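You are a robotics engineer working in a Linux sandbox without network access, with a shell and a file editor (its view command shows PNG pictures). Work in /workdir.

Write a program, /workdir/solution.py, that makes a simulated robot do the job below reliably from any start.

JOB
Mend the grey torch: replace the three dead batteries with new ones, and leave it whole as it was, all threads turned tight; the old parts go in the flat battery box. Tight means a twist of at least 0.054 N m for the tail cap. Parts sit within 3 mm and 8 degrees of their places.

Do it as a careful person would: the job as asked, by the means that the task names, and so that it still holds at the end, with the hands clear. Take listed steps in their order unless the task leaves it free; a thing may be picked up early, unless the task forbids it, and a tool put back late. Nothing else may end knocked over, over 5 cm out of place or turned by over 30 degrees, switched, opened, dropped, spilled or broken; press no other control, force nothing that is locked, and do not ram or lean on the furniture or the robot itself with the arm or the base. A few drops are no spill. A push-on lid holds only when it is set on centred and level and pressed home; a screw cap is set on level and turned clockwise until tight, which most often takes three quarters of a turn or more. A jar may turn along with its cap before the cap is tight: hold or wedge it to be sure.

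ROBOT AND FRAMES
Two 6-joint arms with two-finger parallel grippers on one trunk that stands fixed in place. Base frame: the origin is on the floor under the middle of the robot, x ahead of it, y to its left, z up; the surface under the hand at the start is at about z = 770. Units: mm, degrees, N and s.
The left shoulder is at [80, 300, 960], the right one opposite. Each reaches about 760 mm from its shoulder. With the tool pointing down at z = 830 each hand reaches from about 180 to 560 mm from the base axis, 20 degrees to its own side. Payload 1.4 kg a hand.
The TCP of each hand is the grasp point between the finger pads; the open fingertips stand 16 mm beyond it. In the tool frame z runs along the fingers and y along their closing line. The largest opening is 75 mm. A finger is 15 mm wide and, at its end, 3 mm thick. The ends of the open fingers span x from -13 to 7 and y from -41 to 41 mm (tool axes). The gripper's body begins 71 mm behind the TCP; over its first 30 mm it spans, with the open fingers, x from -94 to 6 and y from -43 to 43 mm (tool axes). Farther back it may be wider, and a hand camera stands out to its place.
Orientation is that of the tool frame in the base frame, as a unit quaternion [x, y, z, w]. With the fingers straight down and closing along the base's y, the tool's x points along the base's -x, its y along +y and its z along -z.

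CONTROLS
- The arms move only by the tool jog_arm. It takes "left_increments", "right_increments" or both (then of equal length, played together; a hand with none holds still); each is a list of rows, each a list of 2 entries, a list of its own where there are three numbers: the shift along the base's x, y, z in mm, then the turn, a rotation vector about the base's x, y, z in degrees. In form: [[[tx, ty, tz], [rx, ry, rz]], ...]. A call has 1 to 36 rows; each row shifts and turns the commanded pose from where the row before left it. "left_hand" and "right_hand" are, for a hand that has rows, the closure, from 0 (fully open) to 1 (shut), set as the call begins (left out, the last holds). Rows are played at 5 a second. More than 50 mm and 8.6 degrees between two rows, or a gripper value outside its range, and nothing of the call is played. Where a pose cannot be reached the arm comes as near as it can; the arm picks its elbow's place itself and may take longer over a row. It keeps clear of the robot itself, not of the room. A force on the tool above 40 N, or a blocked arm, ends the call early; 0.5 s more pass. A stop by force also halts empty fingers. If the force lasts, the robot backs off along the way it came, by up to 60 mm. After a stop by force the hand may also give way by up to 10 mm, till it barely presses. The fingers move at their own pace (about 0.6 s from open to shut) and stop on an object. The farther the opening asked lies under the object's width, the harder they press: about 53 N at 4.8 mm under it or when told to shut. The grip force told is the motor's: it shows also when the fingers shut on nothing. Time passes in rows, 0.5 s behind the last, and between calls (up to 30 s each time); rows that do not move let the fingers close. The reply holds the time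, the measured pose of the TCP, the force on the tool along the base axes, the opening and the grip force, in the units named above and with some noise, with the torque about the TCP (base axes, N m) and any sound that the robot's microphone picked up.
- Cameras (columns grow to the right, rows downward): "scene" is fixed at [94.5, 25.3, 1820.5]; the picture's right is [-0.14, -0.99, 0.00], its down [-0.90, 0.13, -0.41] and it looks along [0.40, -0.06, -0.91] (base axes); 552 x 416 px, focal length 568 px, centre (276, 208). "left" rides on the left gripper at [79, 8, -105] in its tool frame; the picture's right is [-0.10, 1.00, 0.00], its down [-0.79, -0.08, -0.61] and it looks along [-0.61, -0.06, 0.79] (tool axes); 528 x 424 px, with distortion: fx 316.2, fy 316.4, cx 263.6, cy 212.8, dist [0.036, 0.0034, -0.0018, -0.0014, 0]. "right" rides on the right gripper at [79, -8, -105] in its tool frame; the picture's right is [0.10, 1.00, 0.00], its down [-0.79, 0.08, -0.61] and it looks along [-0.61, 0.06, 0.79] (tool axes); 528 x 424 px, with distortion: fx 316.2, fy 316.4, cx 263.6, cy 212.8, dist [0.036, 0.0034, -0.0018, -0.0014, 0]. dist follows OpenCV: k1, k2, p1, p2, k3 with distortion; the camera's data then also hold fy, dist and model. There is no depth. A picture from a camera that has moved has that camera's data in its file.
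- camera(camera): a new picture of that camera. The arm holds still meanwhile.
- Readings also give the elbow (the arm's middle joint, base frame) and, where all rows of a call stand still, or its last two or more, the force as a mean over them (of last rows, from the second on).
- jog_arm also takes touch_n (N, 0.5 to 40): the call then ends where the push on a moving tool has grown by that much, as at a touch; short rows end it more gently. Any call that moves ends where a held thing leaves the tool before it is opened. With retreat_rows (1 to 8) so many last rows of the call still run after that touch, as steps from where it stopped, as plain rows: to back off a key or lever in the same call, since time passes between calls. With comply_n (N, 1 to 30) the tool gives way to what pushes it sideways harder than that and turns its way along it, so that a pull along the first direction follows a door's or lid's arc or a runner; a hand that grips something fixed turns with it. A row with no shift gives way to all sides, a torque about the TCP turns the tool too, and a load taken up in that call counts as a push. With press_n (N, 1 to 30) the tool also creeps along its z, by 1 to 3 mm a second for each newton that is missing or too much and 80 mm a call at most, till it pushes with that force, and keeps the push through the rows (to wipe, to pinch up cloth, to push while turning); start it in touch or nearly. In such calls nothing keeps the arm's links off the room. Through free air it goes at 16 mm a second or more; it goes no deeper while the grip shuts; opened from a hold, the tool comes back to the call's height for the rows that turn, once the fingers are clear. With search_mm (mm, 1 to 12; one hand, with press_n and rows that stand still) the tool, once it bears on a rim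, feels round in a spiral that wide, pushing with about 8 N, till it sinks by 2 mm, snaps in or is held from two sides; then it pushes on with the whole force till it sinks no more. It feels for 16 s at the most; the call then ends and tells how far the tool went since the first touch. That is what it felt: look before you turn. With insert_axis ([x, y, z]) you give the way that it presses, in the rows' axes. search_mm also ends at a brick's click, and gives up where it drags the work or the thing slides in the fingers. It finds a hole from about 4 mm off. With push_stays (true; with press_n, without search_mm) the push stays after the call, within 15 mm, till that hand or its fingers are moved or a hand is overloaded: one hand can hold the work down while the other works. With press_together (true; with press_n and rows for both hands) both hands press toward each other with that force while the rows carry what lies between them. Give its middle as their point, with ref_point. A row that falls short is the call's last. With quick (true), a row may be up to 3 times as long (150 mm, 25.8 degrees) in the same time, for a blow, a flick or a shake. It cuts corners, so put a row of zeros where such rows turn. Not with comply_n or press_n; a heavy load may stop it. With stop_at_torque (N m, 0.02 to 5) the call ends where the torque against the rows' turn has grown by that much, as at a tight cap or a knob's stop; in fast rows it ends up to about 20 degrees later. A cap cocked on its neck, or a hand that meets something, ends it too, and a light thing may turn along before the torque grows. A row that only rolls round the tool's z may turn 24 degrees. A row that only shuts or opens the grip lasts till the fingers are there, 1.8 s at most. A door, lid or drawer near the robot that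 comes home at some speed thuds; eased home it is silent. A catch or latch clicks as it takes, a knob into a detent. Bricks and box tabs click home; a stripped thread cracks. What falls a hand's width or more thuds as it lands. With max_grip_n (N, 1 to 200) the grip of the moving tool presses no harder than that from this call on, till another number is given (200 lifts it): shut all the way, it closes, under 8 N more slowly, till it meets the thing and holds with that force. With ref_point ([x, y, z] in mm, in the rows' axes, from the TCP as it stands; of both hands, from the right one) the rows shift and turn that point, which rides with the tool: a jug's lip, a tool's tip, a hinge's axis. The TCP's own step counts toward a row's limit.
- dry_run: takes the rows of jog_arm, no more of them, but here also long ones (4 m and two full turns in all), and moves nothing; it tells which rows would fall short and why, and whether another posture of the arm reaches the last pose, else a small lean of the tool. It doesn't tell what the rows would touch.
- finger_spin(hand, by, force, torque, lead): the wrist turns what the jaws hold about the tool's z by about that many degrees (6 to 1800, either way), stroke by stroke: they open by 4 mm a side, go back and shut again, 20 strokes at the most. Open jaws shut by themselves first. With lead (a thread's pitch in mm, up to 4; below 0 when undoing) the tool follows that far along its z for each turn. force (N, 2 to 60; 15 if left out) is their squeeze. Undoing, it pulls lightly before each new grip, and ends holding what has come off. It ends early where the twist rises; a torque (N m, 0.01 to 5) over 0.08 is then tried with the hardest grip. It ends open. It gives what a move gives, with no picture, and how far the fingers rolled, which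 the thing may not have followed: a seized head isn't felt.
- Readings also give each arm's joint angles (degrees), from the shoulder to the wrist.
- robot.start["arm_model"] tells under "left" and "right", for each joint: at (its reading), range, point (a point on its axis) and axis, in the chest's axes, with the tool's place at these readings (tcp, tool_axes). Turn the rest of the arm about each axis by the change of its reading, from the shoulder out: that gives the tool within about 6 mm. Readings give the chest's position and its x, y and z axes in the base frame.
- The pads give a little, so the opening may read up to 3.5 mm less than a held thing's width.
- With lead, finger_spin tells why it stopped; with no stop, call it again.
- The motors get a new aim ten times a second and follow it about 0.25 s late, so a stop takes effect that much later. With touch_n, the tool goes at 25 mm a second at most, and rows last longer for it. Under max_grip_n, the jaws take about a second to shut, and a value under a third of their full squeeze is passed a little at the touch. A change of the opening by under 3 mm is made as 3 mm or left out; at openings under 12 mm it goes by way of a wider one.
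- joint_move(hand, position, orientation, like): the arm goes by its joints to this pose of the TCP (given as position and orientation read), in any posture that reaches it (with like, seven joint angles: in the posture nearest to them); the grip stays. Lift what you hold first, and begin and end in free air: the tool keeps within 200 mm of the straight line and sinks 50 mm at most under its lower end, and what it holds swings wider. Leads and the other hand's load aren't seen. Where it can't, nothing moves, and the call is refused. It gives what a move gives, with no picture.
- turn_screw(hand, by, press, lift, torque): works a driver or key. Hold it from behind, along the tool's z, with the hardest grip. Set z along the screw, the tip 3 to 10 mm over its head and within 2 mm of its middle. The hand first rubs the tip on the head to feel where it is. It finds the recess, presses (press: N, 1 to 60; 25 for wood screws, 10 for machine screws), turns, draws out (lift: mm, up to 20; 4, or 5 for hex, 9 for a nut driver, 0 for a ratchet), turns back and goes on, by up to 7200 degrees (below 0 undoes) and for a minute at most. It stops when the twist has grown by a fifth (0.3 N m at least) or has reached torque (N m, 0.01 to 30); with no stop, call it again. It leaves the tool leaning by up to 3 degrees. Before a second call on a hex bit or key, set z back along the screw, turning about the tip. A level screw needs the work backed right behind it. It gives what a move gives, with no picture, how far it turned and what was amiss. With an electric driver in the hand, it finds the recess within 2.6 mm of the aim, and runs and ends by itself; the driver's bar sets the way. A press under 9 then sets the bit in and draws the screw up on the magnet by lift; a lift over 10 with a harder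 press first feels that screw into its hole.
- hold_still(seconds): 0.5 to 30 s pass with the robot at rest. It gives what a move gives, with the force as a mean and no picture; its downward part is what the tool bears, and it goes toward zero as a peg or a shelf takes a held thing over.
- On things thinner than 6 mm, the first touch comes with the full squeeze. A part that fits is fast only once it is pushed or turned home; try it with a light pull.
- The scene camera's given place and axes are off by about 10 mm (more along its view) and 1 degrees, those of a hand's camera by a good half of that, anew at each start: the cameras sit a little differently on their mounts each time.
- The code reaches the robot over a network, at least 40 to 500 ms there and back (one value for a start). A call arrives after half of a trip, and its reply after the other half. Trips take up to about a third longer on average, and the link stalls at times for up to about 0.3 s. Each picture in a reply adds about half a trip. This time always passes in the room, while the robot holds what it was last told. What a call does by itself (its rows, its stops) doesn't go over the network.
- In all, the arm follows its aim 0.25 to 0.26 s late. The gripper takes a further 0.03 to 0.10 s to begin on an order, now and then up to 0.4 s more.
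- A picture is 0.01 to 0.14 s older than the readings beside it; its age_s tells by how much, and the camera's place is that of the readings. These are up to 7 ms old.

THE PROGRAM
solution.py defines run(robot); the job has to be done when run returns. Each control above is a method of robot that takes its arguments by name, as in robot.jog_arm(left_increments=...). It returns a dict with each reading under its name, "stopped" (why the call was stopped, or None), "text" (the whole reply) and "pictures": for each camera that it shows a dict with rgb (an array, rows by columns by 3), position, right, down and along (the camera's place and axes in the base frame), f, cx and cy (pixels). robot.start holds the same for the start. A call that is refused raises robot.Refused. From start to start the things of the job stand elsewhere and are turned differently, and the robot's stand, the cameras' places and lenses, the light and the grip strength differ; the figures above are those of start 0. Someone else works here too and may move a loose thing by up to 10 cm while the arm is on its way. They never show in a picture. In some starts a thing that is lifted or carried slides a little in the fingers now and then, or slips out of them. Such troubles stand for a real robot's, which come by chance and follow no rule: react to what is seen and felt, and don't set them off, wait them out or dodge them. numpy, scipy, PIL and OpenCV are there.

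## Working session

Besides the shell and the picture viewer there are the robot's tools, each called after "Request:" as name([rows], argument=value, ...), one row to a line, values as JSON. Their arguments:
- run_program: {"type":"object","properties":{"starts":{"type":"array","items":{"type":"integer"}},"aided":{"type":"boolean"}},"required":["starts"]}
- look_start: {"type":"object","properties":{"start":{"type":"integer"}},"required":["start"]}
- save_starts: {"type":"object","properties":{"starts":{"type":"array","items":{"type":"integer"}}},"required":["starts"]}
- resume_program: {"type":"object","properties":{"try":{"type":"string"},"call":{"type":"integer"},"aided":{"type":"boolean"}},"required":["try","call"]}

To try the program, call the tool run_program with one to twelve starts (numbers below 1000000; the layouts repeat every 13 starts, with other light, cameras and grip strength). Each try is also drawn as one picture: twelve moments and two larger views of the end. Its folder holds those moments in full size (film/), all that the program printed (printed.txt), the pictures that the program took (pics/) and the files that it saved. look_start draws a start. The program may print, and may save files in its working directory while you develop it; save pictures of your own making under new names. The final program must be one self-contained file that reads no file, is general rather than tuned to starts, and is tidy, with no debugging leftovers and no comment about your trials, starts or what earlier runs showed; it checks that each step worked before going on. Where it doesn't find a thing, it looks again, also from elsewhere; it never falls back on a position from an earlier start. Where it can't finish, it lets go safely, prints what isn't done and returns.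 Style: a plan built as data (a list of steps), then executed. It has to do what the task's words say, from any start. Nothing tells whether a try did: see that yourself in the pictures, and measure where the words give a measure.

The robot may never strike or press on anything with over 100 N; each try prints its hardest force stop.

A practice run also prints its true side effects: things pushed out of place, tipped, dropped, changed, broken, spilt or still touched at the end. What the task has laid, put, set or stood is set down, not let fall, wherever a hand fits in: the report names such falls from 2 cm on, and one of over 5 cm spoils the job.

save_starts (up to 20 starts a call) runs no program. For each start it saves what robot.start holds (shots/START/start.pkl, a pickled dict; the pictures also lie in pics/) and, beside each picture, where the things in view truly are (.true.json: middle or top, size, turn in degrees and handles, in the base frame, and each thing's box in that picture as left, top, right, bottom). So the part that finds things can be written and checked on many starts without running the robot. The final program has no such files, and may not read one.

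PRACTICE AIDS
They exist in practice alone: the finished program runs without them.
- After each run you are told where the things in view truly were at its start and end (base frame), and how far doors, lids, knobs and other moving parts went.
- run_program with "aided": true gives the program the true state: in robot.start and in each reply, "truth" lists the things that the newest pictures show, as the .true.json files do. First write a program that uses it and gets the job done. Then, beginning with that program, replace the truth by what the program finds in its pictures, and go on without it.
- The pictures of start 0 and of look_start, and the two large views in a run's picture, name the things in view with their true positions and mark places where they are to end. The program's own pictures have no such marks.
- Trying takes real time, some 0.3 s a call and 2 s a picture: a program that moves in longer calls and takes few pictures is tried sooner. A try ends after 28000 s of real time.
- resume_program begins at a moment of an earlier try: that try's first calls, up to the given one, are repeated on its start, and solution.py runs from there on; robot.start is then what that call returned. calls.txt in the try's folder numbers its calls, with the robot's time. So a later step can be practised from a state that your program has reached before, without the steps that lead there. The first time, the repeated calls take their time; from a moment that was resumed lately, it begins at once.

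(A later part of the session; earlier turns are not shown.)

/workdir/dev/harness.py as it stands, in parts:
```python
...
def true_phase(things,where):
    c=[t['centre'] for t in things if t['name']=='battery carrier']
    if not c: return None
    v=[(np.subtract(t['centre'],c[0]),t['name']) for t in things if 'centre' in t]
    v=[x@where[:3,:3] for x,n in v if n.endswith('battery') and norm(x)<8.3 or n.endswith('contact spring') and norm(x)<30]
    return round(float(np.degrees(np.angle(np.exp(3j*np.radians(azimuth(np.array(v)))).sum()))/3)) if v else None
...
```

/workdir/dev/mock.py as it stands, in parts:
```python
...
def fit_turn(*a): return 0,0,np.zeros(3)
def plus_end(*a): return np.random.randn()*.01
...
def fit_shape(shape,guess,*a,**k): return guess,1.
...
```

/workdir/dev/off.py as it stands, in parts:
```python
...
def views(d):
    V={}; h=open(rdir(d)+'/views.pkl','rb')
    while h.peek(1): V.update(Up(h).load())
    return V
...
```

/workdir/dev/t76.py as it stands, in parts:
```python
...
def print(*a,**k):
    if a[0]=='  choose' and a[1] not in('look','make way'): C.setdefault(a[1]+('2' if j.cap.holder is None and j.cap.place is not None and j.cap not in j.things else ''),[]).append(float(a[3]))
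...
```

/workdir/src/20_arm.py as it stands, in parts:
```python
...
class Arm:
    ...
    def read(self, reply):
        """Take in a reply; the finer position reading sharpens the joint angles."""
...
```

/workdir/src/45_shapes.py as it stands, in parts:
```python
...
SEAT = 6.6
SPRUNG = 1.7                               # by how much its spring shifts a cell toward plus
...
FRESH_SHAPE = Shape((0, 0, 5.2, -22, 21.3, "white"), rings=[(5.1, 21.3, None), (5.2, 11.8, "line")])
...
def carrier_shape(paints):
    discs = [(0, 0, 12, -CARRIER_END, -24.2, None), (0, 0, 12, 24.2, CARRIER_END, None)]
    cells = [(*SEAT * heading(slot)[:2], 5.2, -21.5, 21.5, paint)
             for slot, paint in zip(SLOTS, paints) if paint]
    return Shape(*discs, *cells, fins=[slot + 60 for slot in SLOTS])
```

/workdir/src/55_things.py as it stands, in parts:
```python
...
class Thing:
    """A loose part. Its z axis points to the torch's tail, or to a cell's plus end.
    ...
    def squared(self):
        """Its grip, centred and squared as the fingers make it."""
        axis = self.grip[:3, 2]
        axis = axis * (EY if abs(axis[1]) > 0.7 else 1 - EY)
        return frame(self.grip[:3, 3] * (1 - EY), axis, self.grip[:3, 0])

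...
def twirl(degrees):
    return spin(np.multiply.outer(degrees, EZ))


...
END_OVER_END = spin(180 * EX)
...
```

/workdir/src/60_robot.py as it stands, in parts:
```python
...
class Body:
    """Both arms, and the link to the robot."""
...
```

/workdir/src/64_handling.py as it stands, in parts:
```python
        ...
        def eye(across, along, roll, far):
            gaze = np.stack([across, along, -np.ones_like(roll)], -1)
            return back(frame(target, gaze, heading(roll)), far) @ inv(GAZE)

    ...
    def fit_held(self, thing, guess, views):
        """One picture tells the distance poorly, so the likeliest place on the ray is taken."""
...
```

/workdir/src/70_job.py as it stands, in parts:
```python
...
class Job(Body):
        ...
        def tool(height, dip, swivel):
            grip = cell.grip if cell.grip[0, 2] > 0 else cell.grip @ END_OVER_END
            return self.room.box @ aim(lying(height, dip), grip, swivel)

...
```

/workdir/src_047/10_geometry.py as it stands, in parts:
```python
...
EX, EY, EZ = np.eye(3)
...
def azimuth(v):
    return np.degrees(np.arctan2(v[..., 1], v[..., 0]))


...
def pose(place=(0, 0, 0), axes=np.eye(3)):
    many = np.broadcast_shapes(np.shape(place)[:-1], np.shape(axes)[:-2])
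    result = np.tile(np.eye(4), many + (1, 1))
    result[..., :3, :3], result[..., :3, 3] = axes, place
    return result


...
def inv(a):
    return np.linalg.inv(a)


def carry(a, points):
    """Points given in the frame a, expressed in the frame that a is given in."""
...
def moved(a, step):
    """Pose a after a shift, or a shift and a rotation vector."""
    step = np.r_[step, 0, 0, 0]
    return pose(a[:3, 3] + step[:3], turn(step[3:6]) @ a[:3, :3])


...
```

View /workdir/v/a.png

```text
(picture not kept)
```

```bash
cd /workdir; python3 - <<'E'
import glob,re
for f in sorted(glob.glob('/workdir/runs/047_start*/log.txt')):
    L=open(f).read().split('\n')
    for i,l in enumerate(L):
        if l.startswith('  both') and 'new cell' in L[i-2]:
            ms=[re.search(r'(\w) carrier \[(.*?)\] (\S+)',x) for x in L[i-9:i]]
            ms=[m for m in ms if m][-4:]
            fe=[x for x in L[i:i+16] if x.startswith('  feel')]
            g=lambda x:re.search(r'\[(.*?)\]',x)[1].split()[:3]
            print(f[-10:-8],L[i-1].split()[1],[(m[1],m[3],round(sum(float(v)**2 for v in m[2].split()[:3])**.5,1)) for m in ms],g(fe[3]) if fe else '',g(fe[-1]) if fe else '')
E
```

```text
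39 383 [('l', '0.61', 2.4), ('l', '0.66', 0.4), ('l', '0.62', 5.4), ('r', '0.59', 7.5)] ['-0.6', '1.', '-0.8'] ['-3.9', '2.6', '-6.6']
39 585 [('l', '0.96', 1.9), ('l', '0.73', 0.5), ('l', '0.77', 0.4), ('r', '0.61', 2.2)] ['2.4', '2.6', '-2.4'] ['-1.9', '1.8', '-9.6']
39 830 [('l', '0.8', 0.9), ('l', '0.68', 1.0), ('l', '0.53', 4.0), ('r', '0.64', 4.1)] ['-0.1', '2.2', '-0.7'] ['-1.5', '3.3', '-6.3']
40 369 [('l', '0.7', 0.9), ('l', '0.66', 1.1), ('l', '0.58', 0.7), ('r', '0.42', 3.1)] ['1.2', '-0.3', '1.'] ['-5.4', '-2.6', '-6.1']
40 563 [('l', '0.84', 1.4), ('l', '0.58', 2.7), ('l', '0.39', 2.0), ('r', '0.63', 2.1)] ['1.8', '-2.4', '-1.8'] ['-1.9', '-2.5', '-8.4']
40 751 [('l', '0.57', 0.5), ('l', '0.51', 1.0), ('l', '0.52', 0.2), ('r', '0.63', 1.5)] ['3.5', '1.5', '-0.5'] ['2.2', '-0.3', '-9.5']
41 369 [('l', '0.72', 1.3), ('l', '0.65', 1.2), ('l', '0.55', 0.0), ('r', '0.67', 1.7)] ['-1.1', '-0.', '-2.8'] ['-8.8', '-0.2', '-11.']
41 581 [('l', '0.59', 1.5), ('l', '0.61', 0.8), ('l', '0.43', 3.3), ('r', '0.44', 0.9)] ['2.2', '-0.2', '-2.6'] ['-2.8', '-0.4', '-7.9']
41 766 [('l', '0.73', 3.4), ('l', '0.75', 3.3), ('l', '0.51', 2.5), ('r', '0.53', 2.8)] ['3.2', '-0.3', '-2.4'] ['4.8', '0.4', '-6.6']
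42 375 [('l', '0.88', 1.3), ('l', '0.47', 1.1), ('l', '0.67', 0.1), ('r', '0.65', 1.5)] ['1.1', '0.9', '-0.6'] ['-8.2', '4.2', '-6.2']
42 583 [('l', '0.6', 2.8), ('l', '0.46', 0.9), ('l', '0.59', 0.5), ('r', '0.66', 3.6)] ['2.3', '-0.9', '0.2'] ['3.6', '-1.1', '-8.1']
42 770 [('l', '1.05', 1.7), ('l', '0.83', 0.7), ('l', '0.55', 2.6), ('r', '0.78', 3.1)] ['-0.', '-1.1', '-3.2'] ['-5.6', '-1.2', '-5.3']
43 429 [('l', '1.04', 0.9), ('l', '0.64', 0.8), ('l', '0.78', 2.1), ('r', '0.49', 2.0)] ['3.7', '1.1', '2.6'] ['1.4', '1.9', '-7.9']
43 616 [('l', '0.97', 2.8), ('l', '1.02', 1.3), ('l', '0.99', 0.1), ('r', '0.49', 2.7)] ['2.9', '0.7', '-1.2'] ['-1.5', '1.1', '-6.3']
43 815 [('l', '0.71', 1.5), ('l', '0.69', 1.0), ('l', '0.64', 0.1), ('r', '0.32', 1.0)] ['1.5', '0.2', '-1.3'] ['1.', '-0.8', '-8.6']
44 430 [('l', '0.78', 2.1), ('l', '0.85', 0.8), ('l', '0.64', 0.9), ('r', '0.64', 1.7)] ['2.9', '-0.6', '-1.6'] ['-1.', '0.5', '-8.5']
44 612 [('l', '0.94', 1.0), ('l', '0.72', 0.6), ('l', '0.54', 0.5), ('r', '0.59', 0.3)] ['2.6', '0.1', '-1.3'] ['-3.4', '0.3', '-8.4']
44 798 [('l', '0.98', 2.3), ('l', '0.8', 0.8), ('l', '0.87', 1.1), ('r', '0.69', 2.2)] ['2.5', '1.7', '-3.1'] ['-1.', '3.4', '-9.4']
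45 359 [('l', '0.76', 2.0), ('l', '0.62', 0.6), ('l', '0.5', 0.6), ('r', '0.57', 2.2)] ['0.5', '-2.2', '-0.8'] ['-2.5', '-0.7', '-7.2']
45 551 [('l', '0.86', 1.3), ('l', '0.69', 0.8), ('l', '0.57', 0.4), ('r', '0.72', 1.0)] ['2.9', '-0.3', '0.3'] ['-2.', '0.7', '-6.6']
45 722 [('l', '0.82', 1.8), ('l', '0.69', 0.2), ('l', '0.74', 2.1), ('r', '0.81', 0.8)] ['2.5', '-1.9', '-0.5'] ['0.4', '-1.3', '-9.2']
46 408 [('l', '0.67', 1.5), ('l', '0.51', 0.5), ('l', '0.35', 1.8), ('r', '0.43', 0.9)] ['4.2', '0.1', '-1.7'] ['5.9', '4.3', '-10.2']
46 597 [('l', '0.54', 1.9), ('l', '0.56', 0.6), ('l', '0.41', 6.3), ('r', '0.64', 6.9)] ['-1.5', '-0.9', '3.5'] ['-7.2', '0.8', '-5.5']
46 788 [('l', '0.88', 1.7), ('l', '0.23', 5.9), ('l', '0.69', 5.9), ('r', '0.33', 1.9)] ['1.9', '-0.', '-1.8'] ['-1.8', '-1.7', '-6.9']
49 424 [('l', '0.78', 1.4), ('l', '0.91', 1.3), ('l', '0.84', 1.3), ('r', '0.65', 1.5)] ['4.7', '0.7', '-0.5'] ['2.1', '1.3', '-10.1']
49 623 [('l', '0.61', 1.4), ('l', '0.41', 3.0), ('l', '0.27', 5.0), ('r', '0.59', 3.9)] ['1.3', '5.1', '-2.6'] ['-2.6', '4.', '-7.9']
51 410 [('l', '0.72', 2.4), ('l', '0.69', 0.9), ('l', '0.66', 0.6), ('r', '0.61', 3.3)] ['1.1', '1.4', '-0.2'] ['-1.3', '1.', '-8.2']
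51 788 [('l', '0.77', 1.0), ('l', '0.9', 0.2), ('l', '0.75', 0.4), ('r', '0.47', 1.4)]  
```

```bash
cd /workdir && cat > dev/t84.py <<'E'
exec(open('/workdir/dev/off.py').read())
_p=print
def print(*a,**k):
    if not str(a[0]).startswith('  '): _p(*a,**k)
class A: pass
for s in sys.argv[1:]:
    V=views(f'047_start{s}'); K=sorted(V)
    for n in K:
        v=V[n]
        if not v.tag.endswith('stands_proud') or ('seat_cell' not in v.tag and s!='51'): continue
        prev=[V[k] for k in K if k<n and V[k].side=='right' and any(f[0].fins for f in getattr(V[k],'fits',[]))][-1]
        pf=[f for f in prev.fits if f[0].fins][-1]; grip=inv(prev.tool)@pf[2]
        cf,ff=v.fits; seat=inv(cf[2])@ff[1]@pose([-1,0,-SPRUNG]); slot=int(round(azimuth(seat[:3,0])/120))%3
        seat=twirl(slot*120)@pose(SEAT*EX)@(np.eye(4) if seat[2,2]>0 else END_OVER_END)
        paints=[None]*3
        for r in cf[0].rods[2:]: paints[int(round(azimuth(np.array(r[:2]))/120))%3]=r[5]
        res=[]
        for white in (0,1):
            if white: paints[slot]='white'
            t=Thing('c',carrier_shape(paints),None,None,None); h=A(); h.at=v.tool; h.side='right'; t.holder=h; t.grip=t.sighted=grip
            v.hands=[(v.tool,53)]; v.loads=[]
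            guess=v.tool@t.squared(); turned,doubt,shift=fit_turn(t.shape,guess,7,v)
            w,st=Body.fit_held(None,t,moved(guess,shift)@twirl(turned),[v])
            S=w@seat; v.hands,v.loads=[],[(carrier_shape([None]*3),w)]
            c,cs=fit_shape(FRESH_SHAPE,S@pose([1,0,SPRUNG]),[3,.5,1.5,.5,6,0],[v],S)
            ring=plus_end(c,v,azimuth(carry(inv(c),v.camera[:3,3]))*.7)
            res.append(f"{st:.2f} err {true_phase(v.truth,w)} {carry(inv(S)@c,[-20*EZ,20*EZ])[:,0].round(1)} {cs:.2f} {ring:.2f}")
        print(s,n,*res,sep=' | ')
E
python3 dev/t84.py 39 41 46 49 51
```

```text
Traceback (most recent call last):
  File "/workdir/dev/t84.py", line 11, in <module>
    prev=[V[k] for k in K if k<n and V[k].side=='right' and any(f[0].fins for f in getattr(V[k],'fits',[]))][-1]
                                                            ~~~^^^^^^^^^^^^^^^^^^^^^^^^^^^^^^^^^^^^^^^^^^^^
  File "/workdir/dev/t84.py", line 11, in <genexpr>
    prev=[V[k] for k in K if k<n and V[k].side=='right' and any(f[0].fins for f in getattr(V[k],'fits',[]))][-1]
                                                                ^^^^^^^^^
AttributeError: 'Tub' object has no attribute 'fins'
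```

```bash
cd /workdir && sed -i "s/f\[0\].fins/getattr(f[0],'fins',0)/g" dev/t84.py && python3 dev/t84.py 39 41 44 46 49 51
```

```text
39 | 419 | 0.53 err -2 [0.8 3.6] 0.93 0.71 | 0.46 err -5 [0.6 3.1] 0.94 0.71
39 | 616 | 0.51 err -4 [-2.2  0.8] 0.33 0.64 | 0.54 err -2 [-2.4  0.8] 0.32 0.64
39 | 869 | 0.67 err -4 [1.7 2.1] 1.09 0.70 | 0.59 err -1 [1.8 2. ] 1.12 0.69
41 | 403 | 0.53 err -3 [0.6 0.7] 1.23 0.77 | 0.66 err -8 [0.6 0.6] 1.24 0.78
41 | 612 | 0.39 err -2 [0.6 1.1] 1.21 0.62 | 0.46 err -2 [0.6 0.1] 1.16 0.62
41 | 795 | 0.37 err 1 [1.5 0.1] 1.00 0.38 | 0.43 err 4 [ 1.  -0.2] 0.97 0.37
44 | 462 | 0.49 err -4 [-0.2  0.1] 0.97 0.32 | 0.56 err -4 [-0.2  0. ] 0.96 0.32
44 | 646 | 0.47 err 7 [ 0.5 -0. ] 1.16 0.57 | 0.69 err 12 [ 0.7 -0.2] 1.14 0.57
44 | 833 | 0.63 err 3 [0.4 1. ] 1.06 0.33 | 0.69 err 13 [-0.4  0. ] 1.00 0.30
46 | 442 | 0.47 err -2 [0.6 1.3] 1.02 0.70 | 0.53 err -11 [-0.8  0.3] 0.83 0.66
46 | 634 | 0.52 err -3 [2.2 1.6] 1.21 0.74 | 0.66 err -11 [0.9 0.3] 1.19 0.75
46 | 819 | 0.26 err 8 [-4.9 -1. ] 0.29 0.67 | 0.29 err 3 [-0. -0.] 0.73 0.66
49 | 456 | 0.50 err 0 [0.3 0.7] 1.13 0.45 | 0.64 err -5 [-0.3 -0.1] 1.00 0.45
49 | 664 | 0.51 err -1 [-0.1  0. ] 1.39 0.51 | 0.68 err 2 [-0.2  0.1] 1.33 0.52
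51 | 441 | 0.66 err 4 [3.8 3.9] 1.12 0.81 | 0.60 err 4 [3.4 3.8] 1.13 0.82
51 | 457 | 1.00 err 3 [0.  0.5] 1.41 0.84 | 1.00 err 3 [0.  0.5] 1.41 0.84
51 | 816 | 0.45 err 10 [0.8 3.8] 0.43 0.05 | 0.49 err 1 [4.  3.3] 0.43 0.20
51 | 837 | 0.33 err 5 [-4.1 -6.6] 0.22 -0.04 | 0.33 err 5 [-4.1 -6.6] 0.22 -0.04
51 | 855 | 0.31 err -1 [-3.1 -5.8] 0.40 0.02 | 0.31 err -1 [-3.1 -5.8] 0.40 0.02
51 | 873 | 0.31 err 6 [-4.  -4.1] 0.40 0.02 | 0.31 err 6 [-4.  -4.1] 0.40 0.02
```

```bash
cd /workdir && sed -n 1,50p src/30_view.py && sed -i 's/v.hands=\[(v.tool,53)\]/v.hands=[]/; s/for white in (0,1)/for white in (0,)/' dev/t84.py && python3 dev/t84.py 39 40 41 42 43 44 45 46 49 51
```

```text
# ---------------------------------------------------------------- pictures

# Outline of one finger in the tool frame, at no opening, as its own camera sees it.
FINGER = np.array([[-38.8, 1.48, -21.3], [-18.4, 0.1, 1.4], [-5.7, 0.16, 15.9], [4.6, 0.16, 15.7],
                   [5.3, 2.67, 16.2], [5.5, 7.54, -11.8], [5.7, 20.63, -43.5]])


def camera_pose(picture):
    return frame(picture["position"], picture["along"], picture["right"])


def sample(image, pixels):
    """Interpolated values of an image at pixels [..., (column, row)]."""
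    flat = np.asarray(pixels, np.float32).reshape(-1, 2)
    padded = np.resize(flat, (len(flat) // 1024 + 1, 1024, 2))
    values = cv2.remap(image, padded, None, cv2.INTER_LINEAR, borderMode=cv2.BORDER_REPLICATE)
    return values.reshape(-1, *image.shape[2:])[:len(flat)].reshape(
        pixels.shape[:-1] + image.shape[2:])


class View:
    """A picture of a hand camera, with the true place from which it was taken."""

    def __init__(self, picture, arm):
        self.rgb, self.side, self.width = picture["rgb"], arm.side, arm.width
        self.focal = np.array([picture["f"], picture.get("fy", picture["f"])])
        self.centre = np.array([picture["cx"], picture["cy"]])
        self.lens = np.array(picture.get("dist", np.zeros(5)), float)
        self.q = arm.inverse(arm.base @ camera_pose(picture) @ inv(arm.read_mount))
        self.lash, self.ground = arm.lash, arm.ground
        self.hands = [(each.at, each.width) for each in (arm, arm.other)]
        self.loads = [(each.load.shape, each.load.at) for each in (arm, arm.other) if each.load]
        self.locate(arm)

    @property
    def tone(self):
        return np.log(cv2.GaussianBlur(self.rgb.astype(np.float32), (0, 0), 0.7) + 8)

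    def locate(self, arm):
        self.tool = arm.forward(self.q + arm.error(self.q, self.lash))
        self.camera = self.tool @ arm.mount
        self.free = np.ones(self.rgb.shape[:2], np.uint8)     # 0 where the hand itself is seen
        finger = np.vstack([FINGER, [[6, 29, -62], [6, 29, -72], [-55, 2, -40]]])
        parts = [(finger + EY * self.width / 2) * [1, side, 1] for side in (-1, 1)]
        parts.append(np.array([[6, -70, -59], [6, 70, -59], [6, 70, -85], [6, -70, -85]]))
        for part in parts:
            cv2.fillPoly(self.free, [self.project(carry(self.tool, part)).round().astype(int)], 0)
        self.free = cv2.erode(self.free, np.ones((5, 5)), borderValue=0)

    def project(self, points, camera=None):
39 | 419 | 0.53 err -2 [0.8 3.6] 0.93 0.71
39 | 616 | 0.51 err -4 [-2.2  0.8] 0.33 0.64
39 | 869 | 0.67 err -4 [1.7 2.1] 1.09 0.70
40 | 400 | 0.28 err -4 [4.8 5. ] 0.69 0.44
40 | 598 | 0.51 err 8 [-0.4  1.7] 1.24 0.59
40 | 785 | 0.58 err -7 [0.9 0.2] 1.12 0.70
41 | 403 | 0.53 err -3 [0.6 0.7] 1.23 0.77
41 | 612 | 0.39 err -2 [0.6 1.1] 1.21 0.62
41 | 795 | 0.37 err 1 [1.5 0.1] 1.00 0.38
42 | 405 | 0.50 err -4 [1.  1.8] 1.22 0.46
42 | 615 | 0.58 err 4 [1.2 1.8] 1.29 0.78
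42 | 802 | 0.65 err -3 [0.2 1.3] 1.14 0.70
43 | 459 | 0.47 err -9 [-1.3  0.7] 1.09 0.42
43 | 654 | 0.45 err 8 [0.4 2. ] 1.04 0.58
43 | 849 | 0.41 err 3 [-0.5  0.8] 1.13 0.71
44 | 462 | 0.49 err -4 [-0.2  0.1] 0.97 0.32
44 | 646 | 0.47 err 7 [ 0.5 -0. ] 1.16 0.57
44 | 833 | 0.63 err 3 [0.4 1. ] 1.06 0.33
45 | 392 | 0.43 err 0 [0.2 0.4] 1.14 0.53
45 | 584 | 0.63 err -9 [-1.  -0.5] 1.31 0.74
45 | 752 | 0.57 err -2 [0.2 2. ] 1.34 0.77
46 | 442 | 0.47 err -2 [0.6 1.3] 1.02 0.70
46 | 634 | 0.52 err -3 [2.2 1.6] 1.21 0.74
46 | 819 | 0.26 err 8 [-4.9 -1. ] 0.29 0.67
49 | 456 | 0.50 err 0 [0.3 0.7] 1.13 0.45
49 | 664 | 0.51 err -1 [-0.1  0. ] 1.39 0.51
51 | 441 | 0.66 err 4 [3.8 3.9] 1.12 0.81
51 | 457 | 1.00 err -2 [0.  0.5] 1.42 0.82
51 | 816 | 0.45 err 10 [0.8 3.8] 0.43 0.05
51 | 837 | 0.46 err 17 [ 0.1 -0.4] 0.34 -0.07
51 | 855 | 0.25 err 14 [-0.1 -0.6] 0.20 0.10
51 | 873 | 0.20 err 26 [1.2 1. ] 0.45 0.05
```

```bash
cd /workdir && sed 's/^            S=w@seat/            w=v.tool@grip; st=pf[3]; S=w@seat/' dev/t84.py > dev/t85.py && python3 dev/t85.py 39 40 41 42 43 44 45 46 49 51
```

```text
39 | 419 | 0.59 err 0 [0.2 3.6] 1.00 0.70
39 | 616 | 0.61 err -2 [-2.4  0.9] 0.34 0.64
39 | 869 | 0.64 err -2 [1.7 1.8] 1.09 0.69
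40 | 400 | 0.42 err -3 [3.8 3.5] 0.75 0.44
40 | 598 | 0.63 err 3 [0.4 2.4] 1.23 0.60
40 | 785 | 0.63 err -2 [0.6 0.1] 1.14 0.71
41 | 403 | 0.67 err -3 [0.5 0.9] 1.24 0.78
41 | 612 | 0.44 err -7 [1.3 1.6] 1.27 0.63
41 | 795 | 0.53 err 1 [ 1.3 -0.2] 0.99 0.38
42 | 405 | 0.65 err -1 [0.7 1.3] 1.18 0.46
42 | 615 | 0.66 err 2 [0.8 1.5] 1.26 0.79
42 | 802 | 0.78 err 2 [0.5 1.9] 1.20 0.70
43 | 459 | 0.49 err 1 [-0.4  1.3] 1.09 0.41
43 | 654 | 0.49 err 0 [0.5 2.7] 1.16 0.59
43 | 849 | 0.32 err -2 [0.  1.3] 1.13 0.71
44 | 462 | 0.64 err -1 [-0.   0.7] 0.98 0.32
44 | 646 | 0.59 err 2 [-1.5  1.6] 1.02 0.59
44 | 833 | 0.69 err 8 [-0.4  0.4] 1.02 0.32
45 | 392 | 0.57 err 0 [0.1 0.4] 1.11 0.53
45 | 584 | 0.72 err -4 [-0.1  0.1] 1.32 0.76
45 | 752 | 0.81 err -3 [0.2 1.9] 1.35 0.77
46 | 442 | 0.43 err -4 [0.1 0.3] 1.00 0.69
46 | 634 | 0.64 err 0 [2.1 1.8] 1.19 0.74
46 | 819 | 0.33 err 0 [-0.7  1.2] 0.70 0.68
49 | 456 | 0.65 err 0 [0.3 0.3] 1.13 0.44
49 | 664 | 0.59 err 2 [-0.3 -0.1] 1.33 0.52
51 | 441 | 0.61 err 4 [3.8 3.7] 1.17 0.82
51 | 457 | 0.66 err 3 [0.4 0.9] 1.38 0.81
51 | 816 | 0.47 err 1 [3.9 3.3] 0.43 0.22
51 | 837 | 0.45 err 14 [1.1 0.5] 0.45 -0.09
51 | 855 | 0.46 err 11 [0.2 0.2] 0.22 0.28
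51 | 873 | 0.25 err 21 [ 0.1 -0.7] 0.15 0.01
```

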